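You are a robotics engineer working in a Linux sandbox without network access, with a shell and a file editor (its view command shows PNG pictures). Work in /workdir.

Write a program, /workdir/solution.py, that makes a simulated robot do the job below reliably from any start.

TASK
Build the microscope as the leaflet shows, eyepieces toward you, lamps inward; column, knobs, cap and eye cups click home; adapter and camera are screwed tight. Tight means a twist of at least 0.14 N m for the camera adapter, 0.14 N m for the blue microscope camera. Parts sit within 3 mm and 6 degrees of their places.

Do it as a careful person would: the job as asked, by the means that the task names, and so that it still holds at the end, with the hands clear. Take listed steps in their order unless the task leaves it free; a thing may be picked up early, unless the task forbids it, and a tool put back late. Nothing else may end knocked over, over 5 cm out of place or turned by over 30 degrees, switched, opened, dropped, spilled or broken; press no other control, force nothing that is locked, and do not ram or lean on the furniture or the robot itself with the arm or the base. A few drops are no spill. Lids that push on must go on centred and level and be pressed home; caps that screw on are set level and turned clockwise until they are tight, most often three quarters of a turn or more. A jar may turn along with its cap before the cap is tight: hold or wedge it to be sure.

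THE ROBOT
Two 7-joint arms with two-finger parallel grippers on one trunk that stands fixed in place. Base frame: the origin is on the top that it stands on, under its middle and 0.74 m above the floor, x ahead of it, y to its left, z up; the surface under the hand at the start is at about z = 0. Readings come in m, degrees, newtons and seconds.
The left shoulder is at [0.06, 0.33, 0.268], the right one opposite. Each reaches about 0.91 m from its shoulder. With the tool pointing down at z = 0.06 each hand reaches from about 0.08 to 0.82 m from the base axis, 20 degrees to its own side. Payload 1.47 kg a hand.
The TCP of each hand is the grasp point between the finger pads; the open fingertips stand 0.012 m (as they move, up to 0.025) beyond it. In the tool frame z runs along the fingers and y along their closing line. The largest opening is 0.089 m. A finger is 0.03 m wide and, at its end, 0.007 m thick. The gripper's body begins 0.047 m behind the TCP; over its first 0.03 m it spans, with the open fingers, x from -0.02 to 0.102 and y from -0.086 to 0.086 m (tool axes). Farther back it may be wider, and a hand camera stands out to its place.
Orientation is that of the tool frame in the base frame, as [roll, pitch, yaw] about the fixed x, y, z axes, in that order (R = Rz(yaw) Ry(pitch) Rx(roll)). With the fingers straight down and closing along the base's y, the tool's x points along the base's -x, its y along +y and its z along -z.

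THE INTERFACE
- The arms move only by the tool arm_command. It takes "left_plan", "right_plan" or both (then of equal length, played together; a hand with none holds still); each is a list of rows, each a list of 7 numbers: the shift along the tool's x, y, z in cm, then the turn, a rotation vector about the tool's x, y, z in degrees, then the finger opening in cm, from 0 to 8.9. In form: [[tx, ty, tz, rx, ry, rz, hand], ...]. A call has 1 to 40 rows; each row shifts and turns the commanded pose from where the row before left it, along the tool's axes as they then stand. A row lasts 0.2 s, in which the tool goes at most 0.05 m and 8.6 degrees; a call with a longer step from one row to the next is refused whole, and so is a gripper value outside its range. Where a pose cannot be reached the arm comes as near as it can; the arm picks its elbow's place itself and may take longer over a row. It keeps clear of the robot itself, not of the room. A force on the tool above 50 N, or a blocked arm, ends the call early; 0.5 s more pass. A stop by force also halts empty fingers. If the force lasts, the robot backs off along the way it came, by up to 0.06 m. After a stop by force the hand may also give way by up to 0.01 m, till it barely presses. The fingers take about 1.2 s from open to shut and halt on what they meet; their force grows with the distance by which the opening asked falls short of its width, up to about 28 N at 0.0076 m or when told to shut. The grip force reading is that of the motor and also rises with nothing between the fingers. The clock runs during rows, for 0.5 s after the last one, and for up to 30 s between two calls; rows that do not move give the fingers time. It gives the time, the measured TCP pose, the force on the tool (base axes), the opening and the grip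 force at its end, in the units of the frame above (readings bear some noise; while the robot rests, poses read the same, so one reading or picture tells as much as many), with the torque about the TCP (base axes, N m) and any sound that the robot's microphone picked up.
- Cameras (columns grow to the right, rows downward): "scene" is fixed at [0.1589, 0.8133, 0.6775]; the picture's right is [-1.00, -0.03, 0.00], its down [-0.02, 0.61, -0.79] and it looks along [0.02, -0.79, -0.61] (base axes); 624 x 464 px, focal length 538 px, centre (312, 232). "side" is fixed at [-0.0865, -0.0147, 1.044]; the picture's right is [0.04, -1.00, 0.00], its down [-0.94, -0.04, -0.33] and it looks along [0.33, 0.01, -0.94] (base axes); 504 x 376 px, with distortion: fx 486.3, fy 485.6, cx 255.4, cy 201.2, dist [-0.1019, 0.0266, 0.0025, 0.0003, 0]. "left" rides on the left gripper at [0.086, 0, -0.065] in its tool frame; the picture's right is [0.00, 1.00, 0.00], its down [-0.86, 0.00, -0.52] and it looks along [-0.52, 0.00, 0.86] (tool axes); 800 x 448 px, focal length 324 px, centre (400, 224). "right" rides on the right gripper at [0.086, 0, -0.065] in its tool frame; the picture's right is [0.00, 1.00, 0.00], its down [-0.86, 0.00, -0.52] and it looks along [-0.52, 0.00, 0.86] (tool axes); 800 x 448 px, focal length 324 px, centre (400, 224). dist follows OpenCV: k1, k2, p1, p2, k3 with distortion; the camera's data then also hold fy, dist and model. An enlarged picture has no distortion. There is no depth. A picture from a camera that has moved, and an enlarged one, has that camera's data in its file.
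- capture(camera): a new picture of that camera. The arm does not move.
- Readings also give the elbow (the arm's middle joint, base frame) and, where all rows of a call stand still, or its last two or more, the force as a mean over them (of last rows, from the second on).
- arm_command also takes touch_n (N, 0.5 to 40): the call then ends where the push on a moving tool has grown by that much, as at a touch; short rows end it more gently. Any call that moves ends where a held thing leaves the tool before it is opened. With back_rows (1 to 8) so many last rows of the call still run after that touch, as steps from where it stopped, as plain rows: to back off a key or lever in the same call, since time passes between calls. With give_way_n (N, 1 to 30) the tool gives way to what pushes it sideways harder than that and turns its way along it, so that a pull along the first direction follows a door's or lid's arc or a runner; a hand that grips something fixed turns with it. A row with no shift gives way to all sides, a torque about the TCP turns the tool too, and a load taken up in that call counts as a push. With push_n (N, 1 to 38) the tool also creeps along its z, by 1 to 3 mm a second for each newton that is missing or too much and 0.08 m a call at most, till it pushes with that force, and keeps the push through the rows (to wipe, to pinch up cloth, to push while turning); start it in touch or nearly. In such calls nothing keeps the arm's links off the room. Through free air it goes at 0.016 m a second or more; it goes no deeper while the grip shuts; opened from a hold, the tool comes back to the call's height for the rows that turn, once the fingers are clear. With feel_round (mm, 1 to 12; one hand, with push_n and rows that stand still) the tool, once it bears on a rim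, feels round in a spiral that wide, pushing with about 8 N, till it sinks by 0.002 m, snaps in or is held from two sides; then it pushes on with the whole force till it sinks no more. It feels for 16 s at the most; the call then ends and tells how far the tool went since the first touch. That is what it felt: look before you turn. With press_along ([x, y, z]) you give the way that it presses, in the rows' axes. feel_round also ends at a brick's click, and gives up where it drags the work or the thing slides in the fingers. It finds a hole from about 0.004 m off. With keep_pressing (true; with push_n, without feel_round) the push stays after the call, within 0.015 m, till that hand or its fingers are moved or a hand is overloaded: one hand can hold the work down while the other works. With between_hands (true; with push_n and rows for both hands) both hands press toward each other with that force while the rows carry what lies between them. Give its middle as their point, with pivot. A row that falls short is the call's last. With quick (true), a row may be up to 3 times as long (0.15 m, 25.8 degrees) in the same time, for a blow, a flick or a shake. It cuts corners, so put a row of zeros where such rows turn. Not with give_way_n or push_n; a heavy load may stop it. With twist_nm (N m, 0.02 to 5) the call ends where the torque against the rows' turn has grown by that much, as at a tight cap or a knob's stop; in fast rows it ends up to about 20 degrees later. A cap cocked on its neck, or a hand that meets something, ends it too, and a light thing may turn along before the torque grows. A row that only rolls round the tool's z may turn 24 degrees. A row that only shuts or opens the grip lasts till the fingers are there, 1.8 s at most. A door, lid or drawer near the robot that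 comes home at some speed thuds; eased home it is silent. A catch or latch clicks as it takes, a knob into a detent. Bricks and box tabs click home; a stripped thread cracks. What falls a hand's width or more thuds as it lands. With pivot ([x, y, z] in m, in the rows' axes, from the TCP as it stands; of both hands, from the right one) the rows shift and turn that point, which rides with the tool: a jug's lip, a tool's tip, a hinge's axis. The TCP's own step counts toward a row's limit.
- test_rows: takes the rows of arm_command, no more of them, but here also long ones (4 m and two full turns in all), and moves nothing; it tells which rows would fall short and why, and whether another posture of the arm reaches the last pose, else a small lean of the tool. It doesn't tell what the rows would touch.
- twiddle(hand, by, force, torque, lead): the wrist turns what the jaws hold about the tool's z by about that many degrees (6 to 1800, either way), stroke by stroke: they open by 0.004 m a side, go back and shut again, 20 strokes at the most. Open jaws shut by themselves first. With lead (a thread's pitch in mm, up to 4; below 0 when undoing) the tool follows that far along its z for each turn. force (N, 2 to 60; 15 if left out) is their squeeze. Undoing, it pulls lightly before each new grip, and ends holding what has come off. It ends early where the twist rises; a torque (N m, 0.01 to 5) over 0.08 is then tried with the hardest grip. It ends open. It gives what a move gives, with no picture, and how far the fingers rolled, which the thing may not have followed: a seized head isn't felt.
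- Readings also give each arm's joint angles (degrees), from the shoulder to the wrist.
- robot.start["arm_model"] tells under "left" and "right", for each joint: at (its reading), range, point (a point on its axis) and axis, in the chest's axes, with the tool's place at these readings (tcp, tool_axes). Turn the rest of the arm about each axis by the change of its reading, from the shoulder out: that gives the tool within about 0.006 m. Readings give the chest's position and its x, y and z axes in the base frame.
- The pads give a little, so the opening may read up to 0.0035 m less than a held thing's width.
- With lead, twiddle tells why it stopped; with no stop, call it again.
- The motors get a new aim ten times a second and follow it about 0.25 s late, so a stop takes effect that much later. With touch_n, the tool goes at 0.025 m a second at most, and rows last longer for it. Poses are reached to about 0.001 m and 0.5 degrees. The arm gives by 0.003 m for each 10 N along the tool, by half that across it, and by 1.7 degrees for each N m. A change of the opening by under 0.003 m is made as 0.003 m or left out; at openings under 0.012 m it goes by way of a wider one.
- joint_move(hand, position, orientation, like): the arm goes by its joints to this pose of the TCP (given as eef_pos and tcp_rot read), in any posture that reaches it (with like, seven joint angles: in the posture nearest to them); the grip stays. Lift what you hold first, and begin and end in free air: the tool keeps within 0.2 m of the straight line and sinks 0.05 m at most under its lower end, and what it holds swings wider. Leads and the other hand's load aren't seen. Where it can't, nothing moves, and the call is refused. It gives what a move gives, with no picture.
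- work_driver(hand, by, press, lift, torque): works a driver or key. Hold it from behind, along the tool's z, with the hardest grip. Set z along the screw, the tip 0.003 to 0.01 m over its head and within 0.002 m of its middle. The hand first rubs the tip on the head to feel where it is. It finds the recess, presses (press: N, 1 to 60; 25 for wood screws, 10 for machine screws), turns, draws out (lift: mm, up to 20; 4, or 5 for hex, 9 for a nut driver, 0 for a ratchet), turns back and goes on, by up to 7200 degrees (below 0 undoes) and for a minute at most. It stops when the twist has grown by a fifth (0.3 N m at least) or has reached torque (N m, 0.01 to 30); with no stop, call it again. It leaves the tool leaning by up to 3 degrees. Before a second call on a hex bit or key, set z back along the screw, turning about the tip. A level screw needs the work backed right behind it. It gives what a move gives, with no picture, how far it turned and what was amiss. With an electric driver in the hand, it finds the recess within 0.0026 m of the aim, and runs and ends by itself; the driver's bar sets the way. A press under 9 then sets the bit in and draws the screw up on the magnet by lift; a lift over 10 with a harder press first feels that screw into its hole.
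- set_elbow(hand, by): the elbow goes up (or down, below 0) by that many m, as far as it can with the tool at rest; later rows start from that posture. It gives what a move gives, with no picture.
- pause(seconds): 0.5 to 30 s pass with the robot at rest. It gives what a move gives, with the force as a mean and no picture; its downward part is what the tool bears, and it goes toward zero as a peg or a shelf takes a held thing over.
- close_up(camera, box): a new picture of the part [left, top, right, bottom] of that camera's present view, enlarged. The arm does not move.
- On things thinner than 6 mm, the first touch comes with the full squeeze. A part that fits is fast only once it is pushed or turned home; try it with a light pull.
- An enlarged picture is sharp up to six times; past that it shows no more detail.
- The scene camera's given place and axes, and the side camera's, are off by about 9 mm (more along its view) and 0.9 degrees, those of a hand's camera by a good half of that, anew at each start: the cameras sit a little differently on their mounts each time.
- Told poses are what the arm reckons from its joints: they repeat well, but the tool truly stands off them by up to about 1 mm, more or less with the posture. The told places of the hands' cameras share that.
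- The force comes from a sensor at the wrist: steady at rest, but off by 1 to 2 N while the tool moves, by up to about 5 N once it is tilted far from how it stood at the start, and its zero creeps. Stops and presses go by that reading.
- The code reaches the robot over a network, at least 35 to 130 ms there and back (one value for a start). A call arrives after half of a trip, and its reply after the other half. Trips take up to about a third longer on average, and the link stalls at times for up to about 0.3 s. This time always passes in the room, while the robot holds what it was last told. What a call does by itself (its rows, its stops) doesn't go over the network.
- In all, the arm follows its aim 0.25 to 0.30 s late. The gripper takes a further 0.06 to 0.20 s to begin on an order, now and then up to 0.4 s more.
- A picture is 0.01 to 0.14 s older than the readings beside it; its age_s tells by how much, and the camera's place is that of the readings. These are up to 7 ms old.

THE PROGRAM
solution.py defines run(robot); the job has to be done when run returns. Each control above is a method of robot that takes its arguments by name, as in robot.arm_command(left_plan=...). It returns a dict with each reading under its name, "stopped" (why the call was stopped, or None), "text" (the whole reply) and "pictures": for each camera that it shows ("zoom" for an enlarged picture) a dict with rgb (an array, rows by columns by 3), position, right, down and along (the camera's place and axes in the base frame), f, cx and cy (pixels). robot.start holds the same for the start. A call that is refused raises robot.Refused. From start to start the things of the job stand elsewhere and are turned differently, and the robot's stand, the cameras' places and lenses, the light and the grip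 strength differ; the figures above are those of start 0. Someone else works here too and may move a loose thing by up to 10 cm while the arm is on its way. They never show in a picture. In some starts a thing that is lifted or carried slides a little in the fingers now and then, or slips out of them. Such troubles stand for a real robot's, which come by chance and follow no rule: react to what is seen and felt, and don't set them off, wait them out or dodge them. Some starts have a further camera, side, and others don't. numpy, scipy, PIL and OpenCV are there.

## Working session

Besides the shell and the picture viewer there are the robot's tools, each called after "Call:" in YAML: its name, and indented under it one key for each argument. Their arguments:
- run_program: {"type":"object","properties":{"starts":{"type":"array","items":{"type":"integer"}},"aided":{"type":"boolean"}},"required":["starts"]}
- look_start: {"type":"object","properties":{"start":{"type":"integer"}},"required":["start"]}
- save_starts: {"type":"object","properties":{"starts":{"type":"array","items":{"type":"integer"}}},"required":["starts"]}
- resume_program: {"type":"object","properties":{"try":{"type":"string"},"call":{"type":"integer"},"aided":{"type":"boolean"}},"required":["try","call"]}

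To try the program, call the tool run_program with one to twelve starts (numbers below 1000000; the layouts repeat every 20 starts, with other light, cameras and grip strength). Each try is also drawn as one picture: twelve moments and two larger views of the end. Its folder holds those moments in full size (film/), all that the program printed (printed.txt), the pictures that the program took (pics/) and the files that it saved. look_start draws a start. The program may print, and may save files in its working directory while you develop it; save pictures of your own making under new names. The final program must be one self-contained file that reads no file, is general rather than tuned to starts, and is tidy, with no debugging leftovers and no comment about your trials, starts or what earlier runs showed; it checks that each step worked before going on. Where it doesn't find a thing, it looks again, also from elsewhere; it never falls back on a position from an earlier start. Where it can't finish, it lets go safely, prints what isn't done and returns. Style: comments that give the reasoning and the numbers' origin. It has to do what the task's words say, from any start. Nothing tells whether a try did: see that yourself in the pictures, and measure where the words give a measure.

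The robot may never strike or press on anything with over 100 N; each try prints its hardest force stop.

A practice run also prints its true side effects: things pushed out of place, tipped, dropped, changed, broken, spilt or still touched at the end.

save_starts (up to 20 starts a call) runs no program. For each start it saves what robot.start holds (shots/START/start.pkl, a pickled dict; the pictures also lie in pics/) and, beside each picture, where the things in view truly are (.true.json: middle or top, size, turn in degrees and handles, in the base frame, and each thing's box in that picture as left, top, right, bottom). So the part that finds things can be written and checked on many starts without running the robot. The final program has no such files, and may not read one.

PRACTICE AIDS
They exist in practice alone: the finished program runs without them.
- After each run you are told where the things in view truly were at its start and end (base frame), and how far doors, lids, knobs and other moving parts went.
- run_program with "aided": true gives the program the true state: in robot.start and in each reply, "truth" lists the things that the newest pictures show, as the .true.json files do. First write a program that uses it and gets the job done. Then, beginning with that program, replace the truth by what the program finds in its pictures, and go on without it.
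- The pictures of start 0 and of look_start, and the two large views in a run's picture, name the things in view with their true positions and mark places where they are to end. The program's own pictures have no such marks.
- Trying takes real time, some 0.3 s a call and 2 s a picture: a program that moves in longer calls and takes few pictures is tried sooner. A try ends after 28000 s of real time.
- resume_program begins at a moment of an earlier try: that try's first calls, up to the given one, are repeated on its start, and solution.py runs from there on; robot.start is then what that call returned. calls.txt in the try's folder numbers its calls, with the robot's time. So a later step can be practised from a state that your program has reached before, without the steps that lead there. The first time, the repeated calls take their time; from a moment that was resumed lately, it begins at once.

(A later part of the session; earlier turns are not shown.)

```bash
cd /workdir && sed -n 280,540p src/p8_job.py
```

```text
    # --- Making it fast ---

    def unclicked(self):
        """How many of the joints that click have not been heard to, or have been heard to come undone."""
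        finishes = [SEATS[name].finish for name in self.built if name in SEATS]
        due = finishes.count(CLICKS) + 2 * (finishes.count(WAITS) == 2)
        return due - self.link.sounds.count("snap") + self.link.sounds.count("pop") - self.unheard

    def push(self, hand, way, forces, coming=0):
        """Presses harder and harder till all is heard to be clicked, with so many clicks coming
        besides. After each stop the hand eases off by itself."""
        for force in forces:
            if self.unclicked() + coming <= 0:
                return
            hand.nudge(way, [1] * int(4 + 0.7 * force), touch_n=force)   # arm and stand give 0.6 mm a newton

    def press(self, seat):
        """Presses a part that sits in its seat home, with the fingertips."""
        part, hand, grasp, _ = self.choose([self.built[seat.name]], seat, seat.kind.presses)
        self.come_over(hand, part, grasp, grasp.width)
        hand.reach(part.pose @ shift(z=10) @ grasp.tool, stride=5, touch_n=6)
        hand.move(part.pose @ shift(z=-4) @ grasp.tool, stride=1, touch_n=3)
        self.push(hand, -part.pose[:3, 2], [force + 4 for force in seat.kind.clicks_at])
        hand.withdraw()

    def press_knobs(self):
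        """Presses both knobs home at once. Pressed from one side, the base would slide away, so
        each hand's shut fingers lean on one knob's face and the two pushes are kept alike."""
        knobs = [self.built[f"{hand.name} knob"] for hand in self.hands]
        ways = [-knob.pose[:3, 0] for knob in knobs]

        def tool(knob, out, up=0):
            return (knob.pose @ shift(17.5 + out, 0, up) @ facing_down() @ turn(y=-30)
                    @ shift(PAD, 0, -fingertip(0)))

        def advance(*steps):
            self.link.call("arm_command", **{
                f"{hand.name}_plan": hand.rows([np.r_[hand.pose[:3, :3].T @ way * length, 0, 0, 0] for length in lengths])
                for hand, way, lengths in zip(self.hands, ways, steps)})

        for hand, knob in sorted(zip(self.hands, knobs), key=lambda pair: pair[0] is not self.busy):
            hand.grip(0)
            self.travel(hand, tool(knob, 50, 40), tool(knob, 0))
            hand.way_out = [tool(knob, 35)]
        for hand, knob, way in zip(self.hands, knobs, ways):
            hand.reach(tool(knob, 8))
            hand.nudge(way, [1] * 14, touch_n=2)
        for _ in range(30):
            pushes = np.array([-hand.force @ way for hand, way in zip(self.hands, ways)])
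            if self.unclicked() <= 0 or pushes.max() > 32:
                break
            advance(*[(step, 0, 0) for step in 0.8 + np.clip(0.15 * (pushes[::-1] - pushes), -0.8, 0.8)])
        advance(*[[-2] * 10] * 2)
        for hand in self.hands:
            hand.withdraw()

    def secure(self, seat):
        """Presses what may not be clicked till all is: this step's part, then the column, then the knobs."""
        top = SEATS["column cap" if "column cap" in self.built else "column"]
        suspects = [seat] if seat.finish in (CLICKS, WAITS) else []
        suspects += [top, SEATS["right knob"]]
        for suspect in suspects:
            if self.unclicked() > 0 and suspect.name in self.built:
                self.press_knobs() if suspect.finish == WAITS else self.press(suspect)
        if self.unclicked() > 0:
            self.doubts.append(f"a click is missing since the {seat.name}")
        self.unheard += self.unclicked()

    def head_turn(self):
        """How far the head is turned from where it belongs, anticlockwise."""
        return heading(inv(self.built["focus arm"].pose) @ self.built["head"].pose)

    def wedge(self, hand):
        """Stands shut fingers beside the tube on this hand's side, where that belongs. The head sits
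        loose in the objective: this turns it straight, and keeps it from turning along with a screw.
        The hand lies nearly level, under the circle that the other one's camera sweeps."""
        head, side = self.built["head"], hand.chain.side

        def tool(back):
            straight = head.pose @ turn(z=-self.head_turn())
            pose = (straight @ shift(*apply(TUBES[hand.name], (0, 15.4 * side, -7))) @ facing_down(75 * side)
                    @ turn(y=-78) @ shift(PAD, 0, -fingertip(0)))
            return pose @ shift(z=clearance(apply(pose, fingers(0).skin(2)), [(HEAD.model, straight)]) - back)

        def outward():
            return max(0, -side * self.head_turn())   # a degree moves the tube by about 1 mm

        hand.withdraw()
        hand.grip(0)
        self.travel(hand, tool(50 + outward()), tool(0))
        hand.way_out = [hand.pose]
        self.measure(head, [hand.look(apply(head.pose, HEAD.model.skin(10)))], head.pose, (1.5, 1.5, 1.5, 0.5, 0.5, 3))
        hand.reach(tool(12 + outward()), stride=5, touch_n=3)
        if not hand.move(tool(-0.3), stride=1.5, touch_n=5):
            self.place(head, head.pose @ turn(z=side * outward()))

    def screw(self, hand, way):
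        """Sets the part on its thread and turns it, stroke by stroke, till it's tight. The wrist
        gives way meanwhile, or the least offset from the thread's axis would rock the stand."""
        def roll(step, count, **options):
            return hand.send([(0, 0, 0, 0, 0, step)] * int(count), **options)

        hand.rest()
        idle = hand.reading("moment") @ way
        hand.nudge(-way, [1] * 14, touch_n=2.5)
        height, turned = hand.pose[2, 3], 0
        for _ in range(12):
            if hand.chain.stroke(hand.joints) < 70:
                back, pose = 90 * int((hand.chain.stroke(-hand.joints) - 10) / 90), hand.pose
                hand.grip(1.3 * hand.width + 8)   # clear of a square's corners
                roll(-22.5, back / 22.5)
                hand.reach(shift(z=height - 1.5 - pose[2, 3]) @ pose @ turn(z=-back))
                hand.grip(0)
            ahead = hand.chain.stroke(hand.joints)
            # Running down takes about 0.04 N m; then the twist rises by 0.015 N m a degree.
            stopped = roll(4, (ahead - 40) / 4, push_n=1.5, give_way_n=1.5, twist_nm=0.08)
            turned += ahead - hand.chain.stroke(hand.joints)
            for _ in range(12 if stopped else 0):
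                roll(1, 2)
                if hand.reading("moment") @ way - idle > TIGHT:
                    if turned > 250:
                        return
                    roll(-6, turned / 6 + 5)
                    raise Failure("it jams at the start of its thread")
        raise Failure("it doesn't get tight")

    # --- Checking, and trying again ---

    def misfit(self, seat, shots):
        """What these shots show to be wrong with a part in its seat. The limits are the task's
        3 mm and 6 degrees, less what a measurement may be off."""
        part = self.built[seat.name]
        pose = part.pose
        self.sees_parent(seat, shots)
        part.pose = pose
        if not self.measure(part, shots, pose, (1, 1, 1, 0.7, 0.7, 3)):
            return "isn't to be seen in its place"
        error = inv(self.home(seat)) @ part.pose
        off = norm(apply(error, seat.kind.model.middle) - seat.kind.model.middle)
        if seat.kind in (CLIP, LAMP) and abs(heading(error)) > 3.5:
            return f"is turned by {heading(error):.0f} degrees"
        if off > 2.6 and seat.finish != SCREWS or off > 4 or lean(error) > 4:
            return f"sits {off:.1f} mm and {lean(error):.0f} degrees off"
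        return None

    def confirm(self, hand, seat):
        """Looks at the part now that the fingers are off it, and from the side too if it seems wrong."""
        part, shots = self.built[seat.name], []
        around = apply(part.pose, part.kind.model.middle + (part.kind.model.radius + 12) * np.array([*np.eye(3), *-np.eye(3)]))
        start = hand.pose
        for aside in (0, 50, -50):
            pose = start @ shift(0, aside, -abs(aside) / 2)
            if aside:
                if not hand.chain.posture([start, pose]) or clearance(apply(pose, self.bulk(hand)), self.bodies()) < 15:
                    continue
                hand.reach(pose)
            shots.append(hand.look(around))
            wrong = self.misfit(seat, shots)
            if not wrong or aside:
                return wrong
        return wrong

    def straighten_head(self):
        """Eyepieces and cups go in off the head's axis and may have turned it."""
        for _ in range(3):
            if abs(self.head_turn()) < 3:
                return
            hand = self.hands[int(self.head_turn() > 0)]
            self.park(self.other(hand))
            self.busy = hand
            self.wedge(hand)
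            hand.withdraw()
            head = self.built["head"]
            self.measure(head, [hand.look(apply(head.pose, HEAD.model.skin(10)))], head.pose, (1, 1, 1, 0.3, 0.3, 3))

    def find_stand(self):
        """Finds the base again, and with it all that is built on it."""
        self.fixtures.append(UNSEEN)
        try:
            shots = self.sweep(spots_round(self.base.pose))
        finally:
            self.fixtures.pop()
        if not self.measure(self.base, shots, self.base.pose, (3, 3, 0.5, 0.01, 0.01, 2)):
            for pose in Overview(shots).find(BASE, [shift(z=BASE.stand)], []):
                self.place(self.base, pose)

    def recover(self):
        """Brings both hands into free air. A part that has missed its seat twice is put back,
        to be taken in another way."""
        for hand in (self.busy, self.other(self.busy)):
            part = hand.part
            if part and (hand.slipped or hand.width < 3):
                part.lose(hand.pose)
                hand.part, hand.slipped = None, False
            try:
                hand.withdraw()
                if hand.part:
                    part.misses += 1
                    if part.misses >= 2:
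                        self.put_back(hand)
            except Failure as failure:
                print(f"While backing out: {failure}.")

    def do(self, seat):
        """One step of the leaflet, tried again where it goes wrong."""
        self.barred.clear()
        retaken = 0
        for _ in range(TRIES):
            try:
                if seat.name not in self.built:
                    if not self.busy.part:
                        self.take(seat)
                    self.put(self.busy, seat)
                    wrong = self.confirm(self.busy, seat)
                    if wrong and seat.finish == RESTS and retaken < 2:
                        retaken += 1
                        self.built.pop(seat.name).parent = None
                        raise Failure(f"it {wrong}")
                    if wrong:
                        self.doubts.append(f"the {seat.name} {wrong}")
                self.secure(seat)
                if "head" in self.built:
                    self.straighten_head()
                return
            except Failure as failure:
                print(f"The {seat.name}: {failure}.")
                self.recover()
        raise Failure(f"the {seat.name} couldn't be fitted in {TRIES} tries")

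    def clear_hands(self):
        """Puts down what is still held, and takes both hands away."""
        for hand in (self.busy, self.other(self.busy)):
            try:
                if hand.part:
                    self.put_back(hand)
                self.park(hand)
            except Failure as failure:
                print(f"The {hand.name} hand stays where it is: {failure}.")


def run(robot):
    job = Job(robot)
    try:
        job.survey()
        for seat in STEPS:
            job.do(seat)
    except Failure as failure:
        print(f"Stopping: {failure}.")
    job.clear_hands()
    undone = [seat.name for seat in STEPS if seat.name not in job.built]
    print(f"Not done: {', '.join(undone)}." if undone else "All parts are fitted.")
    for doubt in job.doubts:
        print(f"Not sure: {doubt}.")
```

```bash
cd /workdir && cat dev/w.py dev/b.py dev/lg.sh dev/mk.sh; python3 dev/b.py resume=runs/020_start0/state_13.pkl
```

```text
# ---- dev wrapper ----
import pickle, time, base64, traceback
np.set_printoptions(suppress=True,linewidth=250,precision=1)
class D: n=0; step='survey'; job=None; meta={}; f=None
def log(*a):
    if D.f is None: D.f=open('log.txt','w')
    print(D.n,*a,file=D.f,flush=True)
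KINDS={k.name:k for k in KIT}
_call=Link.call
def call(self,c,**a):
    try: r=_call(self,c,**a)
    except Failure as e: D.n+=1; log('REFUSED',str(e)[:200]); raise
    D.n+=1
    if c in('capture','close_up'): return r
    ex=[x.replace('hand out of reach, approached as far as the arm can','OOR')[:130] for x in r['text'].split('\n') if x and not x.startswith(('clock','left_','right_','chest','left joints allow','right joints allow','head pan'))]
    ex=['TOUCH' if 'force on the tool changed' in x else x for x in ex]
    for h in D.job.hands:
        if a.get('hand')==h.name or h.name+'_plan' in a:
            o={k:v for k,v in a.items() if not k.endswith('_plan') and k not in('hand','position','orientation','like','press_along')}
            log('  ',h.name[0],'swing' if c=='joint_move' else len(a.get(h.name+'_plan',[])),o or '','t%.0f'%r['clock'],'p',h.pose[:3,3],'y%.0f'%heading(h.pose),'F',h.force,'M',r[h.name+'_moment'],'w%.1f'%h.width,'q' if c=='joint_move' or 'push_n' in a else '',h.joints.round().astype(int) if c=='joint_move' or 'push_n' in a else '',ex or '')
    return r
Link.call=call
_look=Hand.look
def look(self,points=None):
    s=_look(self,points); s.n=D.n; J=D.job
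    D.meta[D.n]=dict(step=D.step,hand=self.name,width=self.width,mount=self.mount,held=self.part and (self.part.kind.name,self.hold),things=[(t.kind.name,t.pose) for t in J.things if t.pose is not None],fits=[])
    return s
Hand.look=look
_measure=Bench.measure; _refine=refine
def refine(*a,**k):
    r=_refine(*a,**k); D.mets.append(r[1]); return r
D.mets=[]
def measure(self,thing,shots,frame,spread,*a,**k):
    p=thing.pose; D.mets=[]; ok=_measure(self,thing,shots,frame,spread,*a,**k)
    log('SEE',thing.kind.name,[s.n for s in shots],ok,'met',np.round(D.mets,2).tolist(),'moved',untwist(inv(frame)@thing.pose@inv(p)@frame),'at',untwist(thing.pose))
    for s in shots: D.meta.get(s.n,{'fits':[]})['fits'].append((thing.kind.name,thing.pose))
    return ok
Bench.measure=measure
_ch=Job.check_hold
def check_hold(self,hand,shot):
    p=hand.hold; D.mets=[]; r=_ch(self,hand,shot); log('HOLD',shot.n,np.round(D.mets,2).tolist(),'moved',untwist(hand.hold@inv(p))); D.meta[shot.n]['fits'].append((hand.part.kind.name,shot.tool@hand.hold)); return r
Job.check_hold=check_hold
_si=Job.slide_in
def slide_in(self,hand,home,*a):
    log('   in  off',(inv(home)@hand.pose@hand.hold)[:3,3])
    try: return _si(self,hand,home,*a)
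    finally: log('   out off',(inv(home)@hand.pose@hand.hold)[:3,3])
Job.slide_in=slide_in
_mf=Job.misfit
def misfit(self,seat,shots):
    r=_mf(self,seat,shots); log('FIT',r,untwist(inv(self.home(seat))@self.built[seat.name].pose),'head %.1f'%self.head_turn() if 'head' in self.built else ''); return r
Job.misfit=misfit
_print=print
def print(*a,**k):
    if 'file' not in k: log('PRINT',*a)
    _print(*a,**k)
_choose=Job.choose
def choose(self,*a):
    t=time.process_time(); r=_choose(self,*a); log('CHOSE',r[1].name,'lean',r[2].lean,'w',r[2].width,'yaw %.0f'%heading(r[0].pose@r[2].tool),'turn',r[3],'%.1fs'%(time.process_time()-t)); return r
Job.choose=choose
_find=Overview.find
def find(self,kind,*a,**k):
    r=_find(self,kind,*a,**k); log('FIND',kind.name,[untwist(p) for p in r],[(round(float(m[0]),2),round(float(m[1]),2)) for m in sorted(self.last,key=lambda m:-m[0]*m[1])[:3]]); return r
Overview.find=find
_mm=fine_mount
def fine_mount(*a):
    r=_mm(*a); log('MOUNT',untwist(inv(MOUNT)@r[0]).round(2).tolist(),round(r[1],2)); return r
def save(J,tag):
    ix=lambda t:None if t is None else [x is t for x in J.things].index(True)
    hs={id(k.holder):k.name for k in KIT if k.holder}
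    S=dict(n=D.n,static=D.static,things=[(t.pose,ix(t.parent)) for t in J.things],holders=[(hs[id(m)],p) for m,p in J.fixtures if id(m) in hs],
           hands=[(h.mount,h.opening,h.offsets[-9:],ix(h.part),h.hold) for h in J.hands],built={k:ix(v) for k,v in J.built.items()},busy=J.hands.index(J.busy),sounds=J.link.sounds,clock=J.link.readings['clock'])
    pickle.dump(S,open(f'state_{tag}.pkl','wb')); pickle.dump(D.meta,open('meta.pkl','wb'))
def restore(robot,S):
    for k,v in S['static'].items():
        if k=='pictures' or k not in robot.start: robot.start[k]=v
    D.static=S['static']; J=D.job=Job(robot); D.n=S['n']; T=lambda i:None if i is None else J.things[i]
    for t,(p,i) in zip(J.things,S['things']): t.pose,t.parent=p,T(i)
    J.fixtures=[b for b in J.fixtures if b is not UNSEEN]+[(LEAFLET,shift(460))]+[(KINDS[n].holder,p) for n,p in S['holders']]
    for h,(m,o,off,i,hold) in zip(J.hands,S['hands']): h.mount,h.opening,h.offsets,h.part,h.hold=m,o,off,T(i),hold
    for k,i in S['built'].items(): J.things[i].seat=SEATS.get(k)
    J.built={k:T(i) for k,i in S['built'].items()}; J.busy=J.hands[S['busy']]; J.link.sounds=S['sounds']
    log('resumed at clock',S['clock'],robot.start['clock']); return J
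def begin(robot):
    if RESUME: return restore(robot,pickle.loads(base64.b64decode(RESUME)))
    D.static={k:v for k,v in robot.start.items() if k not in('pictures','text','truth')}; D.static['pictures']={h:{k:robot.start['pictures'][h][k] for k in('f','cx','cy')} for h in('left','right')}
    J=D.job=Job(robot); J.survey(); return J
def run(robot):
    t0=time.time()
    try:
        J=begin(robot)
        if ORBIT: save(J,0); return orbit(J)
        for i,seat in enumerate(STEPS[:UNTIL]):
            if seat.name in J.built: continue
            D.step=seat.name; save(J,i); log('=====',i,seat.name,'real %.0f'%(time.time()-t0)); J.do(seat)
        save(J,'end'); J.clear_hands(); print('done',J.link.sounds,J.doubts)
    except Exception as e:
        log(traceback.format_exc()); print('FAILED',D.step,repr(e)[:200])
    finally:
        pickle.dump(D.meta,open('meta.pkl','wb'))
def orbit(J):
    for h,c,kinds in((J.hands[0],(300,310),(ARM,COLUMN,SPACER,CAP,CLIP,PLATE)),(J.hands[1],(300,-170),(HEAD,OBJECTIVE,CAMERA,ADAPTER,LAMP,EYEPIECE,CUP,KNOB))):
        J.park(J.other(h))
        for yaw in(90,30,-30,-90,-150,150):
            eye=np.r_[c+np.array([np.cos(np.radians(yaw)),np.sin(np.radians(yaw))])*(150,190),250]
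            for dz in(0,40,80):
                T=shift(*eye)@shift(z=dz)@facing_down(yaw)@shift(-86,0,65); p=h.chain.posture([T])
                if p and p[0]<8 and clearance(apply(T,J.bulk(h)),J.bodies(),25)>=25: break
            else: continue
            try: J.travel(h,T)
            except Failure as e: log(e); continue
            for k in kinds:
                for t in [t for t in J.things if t.kind is k][:2 if k is KNOB else 1]:
                    D.step=k.name; P=apply(t.pose,k.model.skin(10)); q=apply(inv(h.pose@h.mount),P.mean(0))
                    if (np.abs(q[:2]/q[2]*h.focal)<h.half).all(): s=h.look(P); D.meta[s.n]['fits'].append((k.name,t.pose))
"""build the dev solution: b.py [orbit] [until=N] [resume=runs/xxx/state_3.pkl]"""
import sys,glob,base64,pickle,py_compile,os
o=dict(a.split('=') if '=' in a else (a,1) for a in sys.argv[1:])
s=''.join(open(f).read() for f in sorted(glob.glob('/workdir/src/p*.py')))
r=base64.b64encode(open(o['resume'],'rb').read()).decode() if 'resume' in o else None
if r: S=pickle.load(open(o['resume'],'rb')); print('resume call',S['n'],'clock',S['clock']); print([l for l in open(os.path.dirname(o['resume'])+'/calls.txt') if l.startswith('%d '%S['n'])])
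s+=open('/workdir/dev/w.py').read()+f"\nRESUME={r!r}\nORBIT={'orbit' in o}\nUNTIL={o.get('until',99)}\n"
if 'extra' in o: s+=open(o['extra']).read()
open('/workdir/solution.py','w').write(s); py_compile.compile('/workdir/solution.py',doraise=True); os.system('date')
#!/bin/bash
# lg.sh run [from-step-regex] [to-step-regex] : compact log
sed -n "/===== ${2:-0} /,/===== ${3:-999} /p" /workdir/runs/$1/log.txt | grep -v "File \|Traceback\|^    [a-z^~]" | sed "s/\[ */[/g; s/  */ /g; s/ \]/]/g; s/'//g" | cut -c1-${W:-230}
for s in "$@"; do (python3 /workdir/dev/mock.py $s > /tmp/mk$s.txt 2>&1; grep -v "^[0-9]* *[lr] [0-9s]" /tmp/mock$s/log.txt | grep -v " out " | cut -c1-200 | awk '/=====/{printf "| %s %s: ",$4,$5; next}/CHOSE/{printf "%s L%s y%s %s ",$3,$5,$9,$12;next}{print}' >> /tmp/mk$s.txt) & done; wait; for s in "$@"; do cat /tmp/mk$s.txt; echo; done
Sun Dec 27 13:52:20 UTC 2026
resume call 348 clock 713.0
['348 713.1 s close_up\n']
```

Call:
resume_program:
  try: "020_start0"
  call: 348

```text
start 0: the program ran to its end; ended at 1181 s after 158 calls; force stops 0; side effects: none; picture: runs/024_start0/film.png
truly, at the start (base frame, m): stage plate middle [0.199, 0.269, 0.009], turned -99.0 degrees; stage clip middle [0.203, 0.335, 0.019], turned -90.0 degrees; stage clip middle [0.203, 0.39, 0.019], turned -90.0 degrees; spot lamp middle [0.272, -0.158, 0.045], turned -90.0 degrees; spot lamp middle [0.272, -0.224, 0.045], turned -90.0 degrees; height spacer middle [0.272, 0.239, 0.025], turned -91.0 degrees; focus arm middle [0.34, 0.314, 0.026], turned -90.0 degrees; objective lens middle [0.381, -0.056, 0.03], turned -87.0 degrees; microscope head middle [0.379, -0.178, 0.056], turned -90.0 degrees; eyepiece middle [0.198, -0.148,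 0.03], turned -90.0 degrees; eyepiece middle [0.198, -0.214, 0.03], turned -90.0 degrees; microscope column middle [0.37, 0.402, 0.093], turned -90.0 degrees; focus knob middle [0.19, -0.075, 0.021], turned 0.0 degrees; focus knob middle [0.256, -0.065, 0.021], turned 0.0 degrees; column cap middle [0.348, 0.223, 0.011], turned -83.0 degrees; rubber eye cup middle [0.209, -0.273, 0.013], turned -88.0 degrees
truly, at the end (base frame, m): stage plate middle [0.26, 0.09, 0.029], turned -100.0 degrees; stage clip middle [0.288, 0.117, 0.038], turned -55.0 degrees; stage clip middle [0.288, 0.063, 0.038], turned -126.0 degrees; spot lamp middle [0.254, 0.148, 0.065], turned -90.0 degrees; spot lamp middle [0.254, 0.033, 0.065], turned 90.0 degrees; height spacer middle [0.372, 0.09, 0.071], turned -90.0 degrees; focus arm middle [0.307, 0.091, 0.112], turned -90.0 degrees; objective lens middle [0.257, 0.091, 0.116], turned -90.0 degrees; microscope head middle [0.248, 0.082, 0.17], turned -38.0 degrees; eyepiece middle [0.198, -0.148, 0.03], turned -90.0 degrees; eyepiece middle [0.198, -0.214, 0.03], turned -90.0 degrees; microscope column middle [0.37, 0.091, 0.114], turned -90.0 degrees; focus knob middle [0.34, 0.059, 0.113], turned 179.0 degrees; focus knob middle [0.34, 0.122, 0.113], turned -179.0 degrees; column cap middle [0.368, 0.091, 0.202], turned -90.0 degrees; rubber eye cup middle [0.209, -0.273, 0.013], turned -88.0 degrees
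The camera: it doesn't get tight.
While backing out: the right hand fell 10 mm short.
The camera: the right hand fell 10 mm short.
While backing out: the right hand fell 10 mm short.
The camera: the right hand fell 10 mm short.
While backing out: the right hand fell 10 mm short.
The camera: the right hand fell 10 mm short.
While backing out: the right hand fell 10 mm short.
The camera: the right hand fell 10 mm short.
While backing out: the right hand fell 10 mm short.
The camera: the right hand fell 10 mm short.
While backing out: the right hand fell 10 mm short.
The camera: the right hand fell 10 mm short.
While backing out: the right hand fell 10 mm short.
FAILED camera Failure("the camera couldn't be fitted in 7 tries")
```

```bash
cd /workdir && W=260 bash dev/lg.sh 024_start0 13 | head -150
```

```text
348 ===== 13 camera adapter real 0
348 CHOSE right lean 0 w 30 yaw -180 turn 30 0.9s
349 r 1 t716 p [276.8 89.2 253.8] y1 F [-0.1 0. 0.] M [0.01, -0.01, 0.0] w43.7 
350 r swing t719 p [296.7 2.6 334.2] y90 F [-0.1 0. -0.2] M [0.0, -0.01, 0.01] w43.7 q [50 -14 4 114 2 80 -37] 
351 r swing t722 p [315.7 -83.4 103.9] y-180 F [-0.1 0. 0.1] M [0.0, 0.0, 0.01] w43.7 q [47 -10 -3 150 -1 40 -135] 
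352 SEE camera adapter [352] True met [0.92] moved [1.9 -0.2 -0.3 -0. 0. 0.] at [316.8 -83.5 4.2 -0. 0. 0.2]
353 r 18 {touch_n: 6} t726 p [317. -83. 33.4] y180 F [0. 0.2 0.] M [-0.02, 0.01, 0.01] w43.7 
354 SEE camera adapter [354] True met [0.93] moved [0.5 -0. 0.4 -0. 0. 0.] at [317.3 -83.5 4.6 -0. 0. 0.2]
354 SEE camera adapter [352, 354] True met [0.89] moved [-1. 0.1 0.6 0. 0. 0.] at [316.3 -83.4 5.2 -0. 0. 0.2]
355 r 1 t728 p [317.1 -83. 33.4] y180 F [-0.3 -0.1 0.1] M [-0.01, -0.04, 0.01] w30.1 
356 r 4 {touch_n: 25} t730 p [316.8 -82.8 40.6] y180 F [-0.1 0.1 -0.4] M [-0.01, -0.01, 0.01] w30.1 
357 l 1 t731 p [300.1 620.1 350.] y50 F [0.3 0. -0.2] M [-0.01, 0.04, 0.01] w0.0 
358 l swing t733 p [231.7 206.9 209.5] y73 F [0.5 0. -0.2] M [-0.04, 0.03, -0.06] w0.0 q [-49 -19 21 162 50 107 22] 
359 SEE microscope head [359] True met [0.74, 0.53, 0.72, 0.74, 0.7, 0.73, 0.5, 0.28, 0.41, 0.24, 0.16] moved [-0.3 0.3 -0.9 0.2 -0.1 -0.2] at [260.5 88.6 122.7 0.1 -0.7 1.]
360 l 10 {touch_n: 3} t737 p [222.1 170.5 199.8] y73 F [0.2 -0.2 -0.1] M [-0.01, 0.02, -0.03] w0.0 
361 l 10 {touch_n: 5} t740 p [219.7 159. 198.3] y74 F [1. 0.5 0.3] M [0.02, 0.02, -0.07] w0.0 
362 r 5 t742 p [317. -82.8 121.3] y180 F [-0.1 -0.2 -0.6] M [0.03, -0.01, 0.01] w30.1 
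363 r swing t744 p [281.1 90.3 332.6] y-149 F [-0.1 0.2 -0.4] M [-0.02, -0.01, 0.01] w30.1 q [55 -1 7 102 0 79 -148] 
364 SEE microscope head [364] True met [0.86] moved [0.4 -0.1 0. -0.4 -0.1 0.3] at [261. 87.8 122.7 -0.3 -0.7 1.4]
365 r 3 t746 p [281.4 88.7 326.2] y-148 F [0. 0.1 -0.4] M [-0.01, 0.01, 0.01] w30.1 
366 r 16 {touch_n: 6} t749 p [281.3 89.8 258.4] y-149 F [-0.1 0.1 -0.3] M [-0.01, -0.02, 0.01] w30.1 
367 SEE microscope head [364, 367] True met [0.81, 0.45, 0.4, 0.34, 0.32, 0.3, 0.27, 0.18, 0.18, 0.14, 0.13] moved [0.3 0.1 0.1 -0.2 1.1 0.1] at [259.6 87.7 123.2 -0.4 0.4 1.5]
367 HOLD 367 [0.93] moved [-0.5 0. -0.2 0.1 -0.3 0.]
368 r 5 {touch_n: 5} t753 p [283. 88.8 251.5] y-148 F [-0.1 0.1 -0.4] M [-0.01, 0.0, 0.01] w30.1 
369 r 6 {touch_n: 5} t755 p [282.1 89.5 244.] y-149 F [-0.1 -0.1 -0.5] M [0.02, -0.01, 0.01] w30.1 
370 r 3 t756 p [282.1 89.5 244.1] y-149 F [-0.2 0. -0.4] M [0.0, -0.01, 0.01] w30.1 
371 r 16 {touch_n: 2.5} t758 p [282.1 89.6 239.8] y-149 F [-0.3 0.4 0.2] M [-0.06, -0.07, 0.01] w30.1 [TOUCH]
372 r 40 {push_n: 1.5, give_way_n: 1.5, twist_nm: 0.08} t769 p [281.8 89.1 239.3] y51 F [-2.6 0. 0.5] M [0.0, 0.04, 0.04] w29.7 q [51 -1 11 116 -1 63 11] 
373 r 31 {push_n: 1.5, give_way_n: 1.5, twist_nm: 0.08} t776 p [281.9 89.1 238.8] y-73 F [0.3 0.4 0.2] M [0.03, 0.04, 0.01] w29.7 q [49 0 13 115 -1 65 136] 
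374 r 1 t777 p [282.1 89.2 237.6] y-73 F [0. 0. -0.1] M [0.01, 0.0, 0.01] w46.9 
375 r 12 t780 p [282. 89.3 237.5] y-163 F [-0.1 -0.3 -0.2] M [0.05, 0.0, 0.01] w46.9 
376 r 3 t781 p [281.7 89.4 239.] y-163 F [0. -0.2 -0.1] M [0.03, 0.01, 0.0] w46.9 
377 r 1 t783 p [281.8 89.3 239.] y-163 F [-0.1 -0.7 0.1] M [0.02, -0.04, 0.02] w29.7 
378 r 40 {push_n: 1.5, give_way_n: 1.5, twist_nm: 0.08} t793 p [281.9 88.6 238.7] y37 F [0.3 -0.3 0.4] M [0.06, -0.01, 0.02] w29.7 q [44 0 18 115 0 64 25] 
379 r 27 {push_n: 1.5, give_way_n: 1.5, twist_nm: 0.08} t799 p [281.6 88.4 238.4] y-71 F [0.2 -0.3 0.5] M [0.05, -0.03, 0.03] w29.7 q [43 0 20 116 0 64 133] 
380 r 1 t801 p [281.7 88.4 238.3] y-71 F [0. 0. 0.] M [0.0, 0.0, 0.01] w46.9 
381 r 12 t804 p [282. 89. 237.6] y-161 F [0. -0.3 0.1] M [0.04, 0.0, 0.0] w46.9 
382 r 3 t805 p [281.1 88. 238.5] y-161 F [0.1 -0.3 -0.1] M [0.04, 0.02, 0.02] w46.9 
383 r 1 t806 p [281.1 88.1 238.6] y-161 F [0.1 0.1 0.1] M [0.02, 0.01, 0.0] w29.7 
384 r 40 {push_n: 1.5, give_way_n: 1.5, twist_nm: 0.08} t817 p [282.2 88.2 238.2] y39 F [0.4 -0.7 2.4] M [0.04, 0.01, 0.03] w29.7 q [39 0 23 116 -1 64 24] 
385 r 27 {push_n: 1.5, give_way_n: 1.5, twist_nm: 0.08} t823 p [281.9 88.3 237.9] y-69 F [-0.1 -1.1 2.7] M [0.04, 0.03, 0.03] w29.7 q [38 0 24 115 -1 64 132] 
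386 r 1 t824 p [281.4 88.1 237.5] y-69 F [0.2 -0.2 0.1] M [0.03, 0.04, 0.01] w46.9 
387 r 12 t828 p [281.6 88.3 237.2] y-159 F [0.2 -0.1 0.2] M [0.01, 0.03, 0.02] w46.9 
388 r 3 t829 p [281.8 87.9 238.6] y-159 F [-0.1 -0.2 -0.1] M [0.04, 0.0, 0.01] w46.9 
389 r 1 t830 p [281.8 88.1 238.8] y-159 F [0.5 0.1 0.5] M [0.06, 0.01, -0.02] w29.7 
390 r 40 {push_n: 1.5, give_way_n: 1.5, twist_nm: 0.08} t844 p [281.5 88.2 238.4] y41 F [-0.2 -0.9 2.7] M [0.05, 0.02, 0.04] w29.7 q [36 0 26 115 -1 64 22] 
391 r 28 {push_n: 1.5, give_way_n: 1.5, twist_nm: 0.08} t849 p [281.6 88.9 238.3] y-44 F [0.4 1.3 0.3] M [0.08, 0.03, -0.07] w29.7 q [36 0 26 115 0 64 107] [stopped in row 23 (right hand): the torque grew by the amount asked; the commanded pose is now the meas
392 r 2 t850 p [281.6 88.5 238.3] y-46 F [-0.1 -0.4 0.3] M [0.03, -0.01, 0.08] w29.7 
393 r 2 t851 p [281.1 88.3 238.2] y-48 F [-0.3 -1.2 0.3] M [0.05, -0.01, 0.17] w29.7 
394 r 2 t852 p [281.1 88.2 238.2] y-50 F [-0.2 -0.9 0.3] M [0.03, -0.01, 0.18] w29.7 
395 r 2 t853 p [281.1 88. 238.2] y-52 F [0. -0.8 0.1] M [0.03, -0.01, 0.18] w29.7 
396 r 2 t854 p [281.1 88.1 238.2] y-53 F [-0.5 -3.3 1.3] M [0.01, 0.03, 0.21] w29.7 
397 r 1 t856 p [281.1 88.2 238.1] y-54 F [0. -0.1 -0.1] M [0.02, 0.0, 0.01] w41.6 
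398 r 5 t858 p [281. 88.1 308.1] y-54 F [0.1 -0.3 -0.1] M [0.04, 0.01, 0.01] w41.6 
399 l 4 t859 p [232.1 207.3 209.5] y73 F [0.3 -0.3 -0.8] M [-0.1, 0.04, -0.05] w0.0 
400 SEE microscope head [400] True met [0.73, 0.34, 0.74, 0.5, 0.34, 0.14, 0.27, 0.12, 0.13, 0.15, 0.07] moved [-1.3 -0.1 -0.1 0.2 -0.7 -0.6] at [259.5 88.1 122.8 -0.3 -0.4 0.9]
400 SEE camera adapter [400] True met [0.93] moved [-1.1 -0.2 0. -0.4 -0.4 -0.] at [280.8 88.6 207.3 -0. -0.7 1.5]
400 FIT None [0.1 -0.2 0.1 0.2 -0.3 0.5] head 0.2
400 ===== 14 camera real 501
400 CHOSE right lean 0 w 42 yaw -93 turn 270 0.3s
401 l swing t863 p [300.6 620.2 350.] y50 F [0.1 -0.4 -0.2] M [0.08, 0.02, 0.0] w0.0 q [-50 -20 -1 117 0 83 0] 
402 r 1 t864 p [281. 88.2 308.] y-54 F [0. -0.3 0.1] M [0.04, 0.0, 0.01] w55.6 
403 r swing t867 p [337.6 -264.2 113.2] y-93 F [-0.1 -0.4 0.1] M [0.05, 0.0, 0.01] w55.6 q [-5 -28 20 163 14 45 96] 
404 SEE microscope camera [404] True met [0.98] moved [1.8 0.2 -1. 0. -0. -0.2] at [339.2 -264.1 3.8 0. -0. -3.6]
405 r 18 {touch_n: 6} t871 p [339.4 -264.1 42.2] y-94 F [0. -0.2 0.1] M [0.03, 0.01, 0.01] w55.6 
406 SEE microscope camera [406] True met [0.87] moved [0. 0.4 0.2 -0. 0. -0.3] at [339.2 -263.7 4. 0. 0. -3.9]
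406 SEE microscope camera [404, 406] True met [0.84, 0.65, 0.68, 0.66, 0.63] moved [-0. -0.4 0.1 0. 0. 0.3] at [339.2 -264.1 4.1 0. 0. -3.6]
407 r 1 t874 p [339.6 -264.1 41.2] y-94 F [-0.3 -0.2 0.3] M [0.02, -0.01, 0.01] w42.0 
408 r 4 {touch_n: 25} t875 p [339.6 -263.9 49.3] y-94 F [0. -0.2 -1.] M [0.03, 0.0, 0.01] w42.0 
409 l 1 t876 p [300.7 619.6 349.9] y50 F [0.2 -0.1 -0.1] M [0.03, 0.05, 0.01] w0.0 
410 l swing t878 p [230.8 206.4 208.4] y74 F [0.1 -0.2 -0.8] M [-0.1, 0.04, -0.02] w0.0 q [-49 -19 20 162 50 107 22] 
411 SEE microscope head [411] True met [0.62, 0.62, 0.37, 0.67, 0.76, 0.68, 0.54, 0.26, 0.34, 0.25, 0.16] moved [0.2 -0.3 0.2 0.1 -0.1 -0.2] at [259.7 87.7 123. -0.2 -0.5 0.7]
412 l 10 {touch_n: 3} t882 p [221.8 170.9 200.] y74 F [0.3 -0.4 -0.4] M [-0.03, 0.04, -0.05] w0.0 
413 l 11 {touch_n: 5} t885 p [219.3 158.8 198.7] y74 F [0.3 1.2 -0.8] M [-0.11, 0.05, -0.06] w0.0 
414 r 4 t887 p [339.4 -263.8 89.8] y-94 F [0.1 -0.1 -0.9] M [0.02, 0.02, 0.01] w42.0 
415 r swing t892 p [278.9 88.5 367.3] y-179 F [0. -0.1 -0.9] M [0.03, -0.01, 0.02] w42.0 q [46 -1 16 96 0 85 -119] 
416 SEE camera adapter [416] True met [0.83, 0.47, 0.18, 0.2, 0.2] moved [0.9 -0.1 -0. 0.4 0.4 0.] at [281.5 88.2 207.5 0.4 -0.5 1.3]
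417 r 3 t894 p [280.5 87.3 361.2] y-178 F [0. -0.1 -0.8] M [0.03, 0.0, 0.01] w42.0 
418 r 16 {touch_n: 6} t898 p [280.6 87.5 294.5] y-179 F [0. -0.3 -0.8] M [0.04, 0.01, 0.02] w42.0 
419 SEE camera adapter [416, 419] True met [0.82, 0.47, 0.45, 0.24, 0.25] moved [-0.2 0.1 0.6 0. -0.2 -0.] at [281.4 88.3 208.1 0.4 -0.6 1.3]
419 HOLD 419 [1.0] moved [-0.4 0. 0.1 -0. -0.1 0.]
420 r 5 {touch_n: 5} t900 p [280.6 87.4 287.1] y-179 F [0.2 -0.2 -0.8] M [0.04, 0.03, 0.03] w42.0 
421 r 6 {touch_n: 5} t902 p [279.7 87.7 280.9] y-179 F [-0.1 -0.1 -0.8] M [0.03, 0.0, 0.03] w42.0 
422 r 3 t904 p [279.7 87.8 280.9] y-179 F [-0.1 -0.3 -0.8] M [0.05, -0.01, 0.02] w42.0 
423 r 16 {touch_n: 2.5} t906 p [280.9 88.7 274.8] y-179 F [2.8 4.2 0.7] M [0.0, 0.1, 0.02] w42.0 [heard: pop, TOUCH]
424 r 40 {push_n: 1.5, give_way_n: 1.5, twist_nm: 0.08} t914 p [279.5 87.8 272.6] y21 F [-0.6 -0.6 0.6] M [0.03, 0.03, 0.02] w42.0 q [42 -2 20 112 1 69 41] 
425 r 23 {push_n: 1.5, give_way_n: 1.5, twist_nm: 0.08} t920 p [279.6 88. 272.3] y-71 F [-0.7 -0.1 0.2] M [0.04, -0.01, 0.02] w42.0 q [40 -2 22 112 1 69 133] 
426 r 1 t921 p [279.6 88.1 271.1] y-71 F [0.1 -0.1 0.] M [0.01, 0.02, 0.02] w62.3 [heard: thud, thud]
427 r 12 t924 p [279.3 88.5 271.4] y-160 F [0. -0.3 0.] M [0.05, 0.0, 0.01] w62.3 
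428 r 3 t925 p [279.3 87.3 273.3] y-161 F [0. -0.2 -0.1] M [0.04, 0.0, 0.02] w62.3 
429 r 1 t927 p [279.3 87.3 273.2] y-161 F [-0.1 -0.3 -0.2] M [0.05, -0.01, 0.02] w0.0 
430 r 40 {push_n: 1.5, give_way_n: 1.5, twist_nm: 0.08} t936 p [280.2 87.6 261.5] y39 F [-0.5 -0.3 0.8] M [0.04, -0.03, 0.02] w0.0 q [38 -1 24 113 0 68 23] 
431 r 28 {push_n: 1.5, give_way_n: 1.5, twist_nm: 0.08} t942 p [279.5 87.4 261.5] y-73 F [-0.3 -0.5 1.] M [0.06, -0.01, 0.01] w0.0 q [36 -1 26 113 0 68 136] 
432 r 1 t943 p [279.8 87.7 261.9] y-73 F [-1.4 -0.5 2.6] M [0.09, 0.02, 0.02] w7.7 
433 r 12 t946 p [280.1 87.4 261.7] y-163 F [0.8 -0.4 3.] M [0.1, -0.02, 0.0] w8.0 
434 r 3 t947 p [279.3 87.8 272.4] y-164 F [-0.3 -0.2 0.] M [0.04, -0.05, 0.01] w8.0 
435 r 1 t949 p [279.3 87.8 272.4] y-164 F [-0.2 -0.2 0.] M [0.03, -0.02, 0.01] w0.0 
436 r 40 {push_n: 1.5, give_way_n: 1.5, twist_nm: 0.08} t957 p [279.6 87.5 261.7] y36 F [-0.5 -0.2 0.6] M [0.03, -0.03, 0.02] w0.0 q [36 -1 27 113 0 68 26] 
437 r 27 {push_n: 1.5, give_way_n: 1.5, twist_nm: 0.08} t964 p [278.7 88.1 261.6] y-72 F [-0.9 -1. 2.8] M [0.07, -0.01, 0.02] w0.0 q [34 -1 28 113 0 68 134] 
438 r 1 t965 p [278.3 87.9 262.1] y-72 F [-2.1 -1. 3.3] M [0.1, 0.01, 0.03] w8.0 
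439 r 12 t968 p [279.6 87.8 261.9] y-161 F [0.6 -0.6 3.5] M [0.09, -0.07, 0.0] w7.7 
440 r 3 t969 p [278. 87.7 272.2] y-162 F [-0.2 -0.3 0.1] M [0.05, -0.03, 0.01] w8.0 
441 r 1 t970 p [278.1 87.7 272.2] y-162 F [-0.2 -0.4 0.1] M [0.07, -0.03, 0.02] w0.0 
442 r 40 {push_n: 1.5, give_way_n: 1.5, twist_nm: 0.08} t979 p [277.6 88.1 261.5] y38 F [-0.8 -0.1 2.4] M [0.06, -0.04, 0.02] w0.0 q [34 -1 28 112 0 68 24] 
443 r 27 {push_n: 1.5, give_way_n: 1.5, twist_nm: 0.08} t985 p [278.1 87.8 261.5] y-70 F [-0.4 -0.4 0.8] M [0.07, -0.04, 0.01] w0.0 q [33 -1 30 113 0 68 132] 
444 r 1 t986 p [277.9 87.9 262.4] y-70 F [-1.5 -0.7 2.] M [0.12, -0.02, 0.02] w7.7 
445 r 12 t990 p [278.2 87.6 261.9] y-160 F [-0.1 -0.7 3.4] M [0.1, -0.05, 0.0] w7.7 
446 r 3 t991 p [277.7 88. 271.9] y-160 F [-0.3 -0.3 0.] M [0.05, -0.05, 0.01] w8.0 
447 r 1 t992 p [277.7 88.1 271.9] y-160 F [-0.4 -0.4 0.] M [0.07, -0.07, 0.01] w0.0 
448 r 40 {push_n: 1.5, give_way_n: 1.5, twist_nm: 0.08} t1000 p [278.2 87.9 261.6] y40 F [-0.9 -0.2 2.5] M [0.07, -0.02, 0.01] w0.0 q [33 -1 29 113 0 68 22] 
449 r 28 {push_n: 1.5, give_way_n: 1.5, twist_nm: 0.08} t1007 p [277.7 87.6 261.6] y-72 F [-0.4 -0.3 0.8] M [0.03, -0.03, 0.01] w0.0 q [32 -1 30 113 0 68 134] 
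450 r 1 t1008 p [278.2 87.8 262.] y-72 F [-1.4 -0.4 2.6] M [0.07, -0.01, 0.04] w7.7 
451 r 12 t1011 p [278.1 88.1 261.8] y-162 F [0.6 -0.5 3.] M [0.08, -0.06, 0.01] w7.7 
452 r 3 t1012 p [277.5 87.1 272.5] y-162 F [-0.2 -0.3 0.2] M [0.05, -0.03, 0.01] w8.0 
453 r 1 t1013 p [277.5 87.1 272.5] y-162 F [0. -0.2 0.1] M [0.05, 0.0, 0.01] w0.0 
454 r 40 {push_n: 1.5, give_way_n: 1.5, twist_nm: 0.08} t1022 p [276.8 86.9 261.7] y38 F [-0.6 -0.4 1.] M [0.06, -0.03, 0.01] w0.0 q [32 -1 30 113 0 68 24] 
455 r 27 {push_n: 1.5, give_way_n: 1.5, twist_nm: 0.08} t1028 p [277.7 87.2 261.6] y-70 F [-1. -0.4 1.2] M [0.08, -0.03, 0.03] w0.0 q [31 -1 32 113 0 68 132] 
456 r 1 t1030 p [276.9 87.4 261.9] y-70 F [-1.7 -1. 2.9] M [0.04, 0.0, 0.03] w8.0 
457 r 12 t1033 p [277.4 87.7 261.9] y-160 F [0.7 -0.8 3.] M [0.11, -0.06, 0.0] w7.7 
458 r 3 t1034 p [277.6 86.3 272.] y-160 F [-0.3 -0.4 -0.1] M [0.07, -0.05, 0.01] w8.0 
459 r 1 t1036 p [277.5 86.3 273.1] y-160 F [-0.2 -0.3 0.] M [0.06, -0.03, 0.02] w0.0 
460 r 40 {push_n: 1.5, give_way_n: 1.5, twist_nm: 0.08} t1045 p [277.9 86.2 261.6] y40 F [-0.7 -0.2 0.8] M [0.11, -0.04, 0.01] w0.0 q [32 -1 30 112 1 69 22] 
461 r 28 {push_n: 1.5, give_way_n: 1.5, twist_nm: 0.08} t1051 p [277.4 86.7 261.4] y-72 F [-0.4 -0.4 2.2] M [0.05, -0.03, 0.03] w0.0 q [31 -1 31 112 1 69 134] 
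462 r 1 t1052 p [277.5 86.7 262.] y-72 F [-1.4 -0.5 2.7] M [0.09, -0.04, 0.04] w8.0 
463 r 12 t1055 p [278.4 86.5 261.8] y-162 F [1.2 -0.1 2.8] M [0.06, -0.08, 0.01] w7.7 
464 r 3 t1057 p [276.4 86.4 273.] y-162 F [-0.2 -0.4 0.2] M [0.07, -0.03, 0.02] w8.0 
465 r 1 t1058 p [276.5 86.4 273.] y-162 F [-0.3 -0.3 0.2] M [0.05, -0.05, 0.01] w0.0 
466 r 40 {push_n: 1.5, give_way_n: 1.5, twist_nm: 0.08} t1067 p [276.3 86.5 261.8] y38 F [-0.7 -0.7 0.6] M [0.08, -0.05, 0.01] w0.0 q [32 -1 31 112 1 69 24] 
467 r 27 {push_n: 1.5, give_way_n: 1.5, twist_nm: 0.08} t1073 p [276. 86. 261.5] y-70 F [-0.8 0.3 0.9] M [0.06, -0.07, 0.02] w0.0 q [30 -1 32 112 1 69 132] 
468 r 1 t1074 p [276.2 86.3 262.3] y-70 F [-1.6 -0.3 2.5] M [0.07, -0.04, 0.03] w7.7 
469 r 12 t1077 p [276.8 86.6 261.9] y-160 F [0.3 -0.4 3.3] M [0.07, -0.08, 0.0] w7.7 
470 r 3 t1078 p [275.2 85.6 272.] y-160 F [-0.4 -0.3 0.] M [0.05, -0.05, 0.02] w8.0 
471 r 1 t1080 p [275.2 85.6 272.] y-160 F [-0.4 -0.2 0.] M [0.05, -0.05, 0.01] w0.0 
472 r 40 {push_n: 1.5, give_way_n: 1.5, twist_nm: 0.08} t1088 p [275.2 86. 261.9] y39 F [-0.7 -0.3 0.6] M [0.05, -0.03, 0.02] w0.0 q [31 -1 31 112 1 70 23] 
473 r 28 {push_n: 1.5, give_way_n: 1.5, twist_nm: 0.08} t1095 p [274.9 86.2 261.4] y-73 F [-0.7 -0.2 2.5] M [0.06, -0.05, 0.03] w0.0 q [30 -1 32 112 1 69 134] 
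474 r 1 t1096 p [275. 85.5 261.5] y-72 F [-1.7 0.2 2.3] M [0.09, -0.01, 0.03] w8.0 
475 r 12 t1099 p [275.6 85.8 262.] y-162 F [0.4 -0.5 3.3] M [0.04, -0.06, 0.0] w7.7 
476 r 3 t1100 p [274.2 85.6 272.1] y-163 F [-0.2 -0.1 0.] M [0.03, -0.03, 0.02] w8.0 
477 r 1 t1102 p [274.1 85.7 272.] y-163 F [-0.3 -0.3 0.] M [0.05, -0.05, 0.01] w0.0 
478 r 40 {push_n: 1.5, give_way_n: 1.5, twist_nm: 0.08} t1110 p [274. 85.4 261.9] y37 F [-0.8 0.3 1.1] M [0.05, -0.03, 0.02] w0.0 q [30 -2 32 113 2 69 25] 
479 r 27 {push_n: 1.5, give_way_n: 1.5, twist_nm: 0.08} t1117 p [274. 85.9 261.6] y-71 F [-0.5 -0.1 1.] M [0.06, -0.03, 0.01] w0.0 q [29 -1 33 113 1 69 133] 
480 r 1 t1118 p [273.7 86. 262.3] y-71 F [-1.5 -0.4 2.5] M [0.07, -0.03, 0.03] w7.7 
481 r 12 t1121 p [275. 85.1 261.3] y-161 F [1.4 -1.5 1.5] M [0.05, -0.1, 0.01] w7.7 [heard: snap]
482 r 3 t1122 p [272.7 87. 272.7] y-161 F [-0.4 -0.1 0.2] M [0.03, -0.06, 0.02] w8.0 
483 r 1 t1123 p [272.8 87. 272.7] y-161 F [-0.5 -0.1 0.2] M [0.04, -0.08, 0.02] w0.0 
484 r 40 {push_n: 1.5, give_way_n: 1.5, twist_nm: 0.08} t1132 p [273.3 86.2 263.9] y39 F [-1.1 -0.1 1.2] M [0.03, -0.06, 0.03] w0.0 q [30 -2 32 112 2 69 22] 
485 r 28 {push_n: 1.5, give_way_n: 1.5, twist_nm: 0.08} t1139 p [270.7 86.3 258.2] y-73 F [-2.1 -0.4 2.6] M [0.04, 0.0, 0.06] w0.0 q [29 -2 34 113 2 68 135] 
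486 r 1 t1140 p [270.6 86.2 257.7] y-73 F [-1.9 -0.5 1.9] M [0.05, -0.02, 0.05] w8.0 
487 r 12 t1144 p [271.5 86.1 257.1] y-163 F [-0.3 -0.1 0.] M [0.03, -0.06, 0.02] w7.7 [heard: pop]
488 r 3 t1145 p [270.3 86.3 274.3] y-163 F [-0.4 -0.1 0.1] M [0.03, -0.06, 0.02] w7.7 
```

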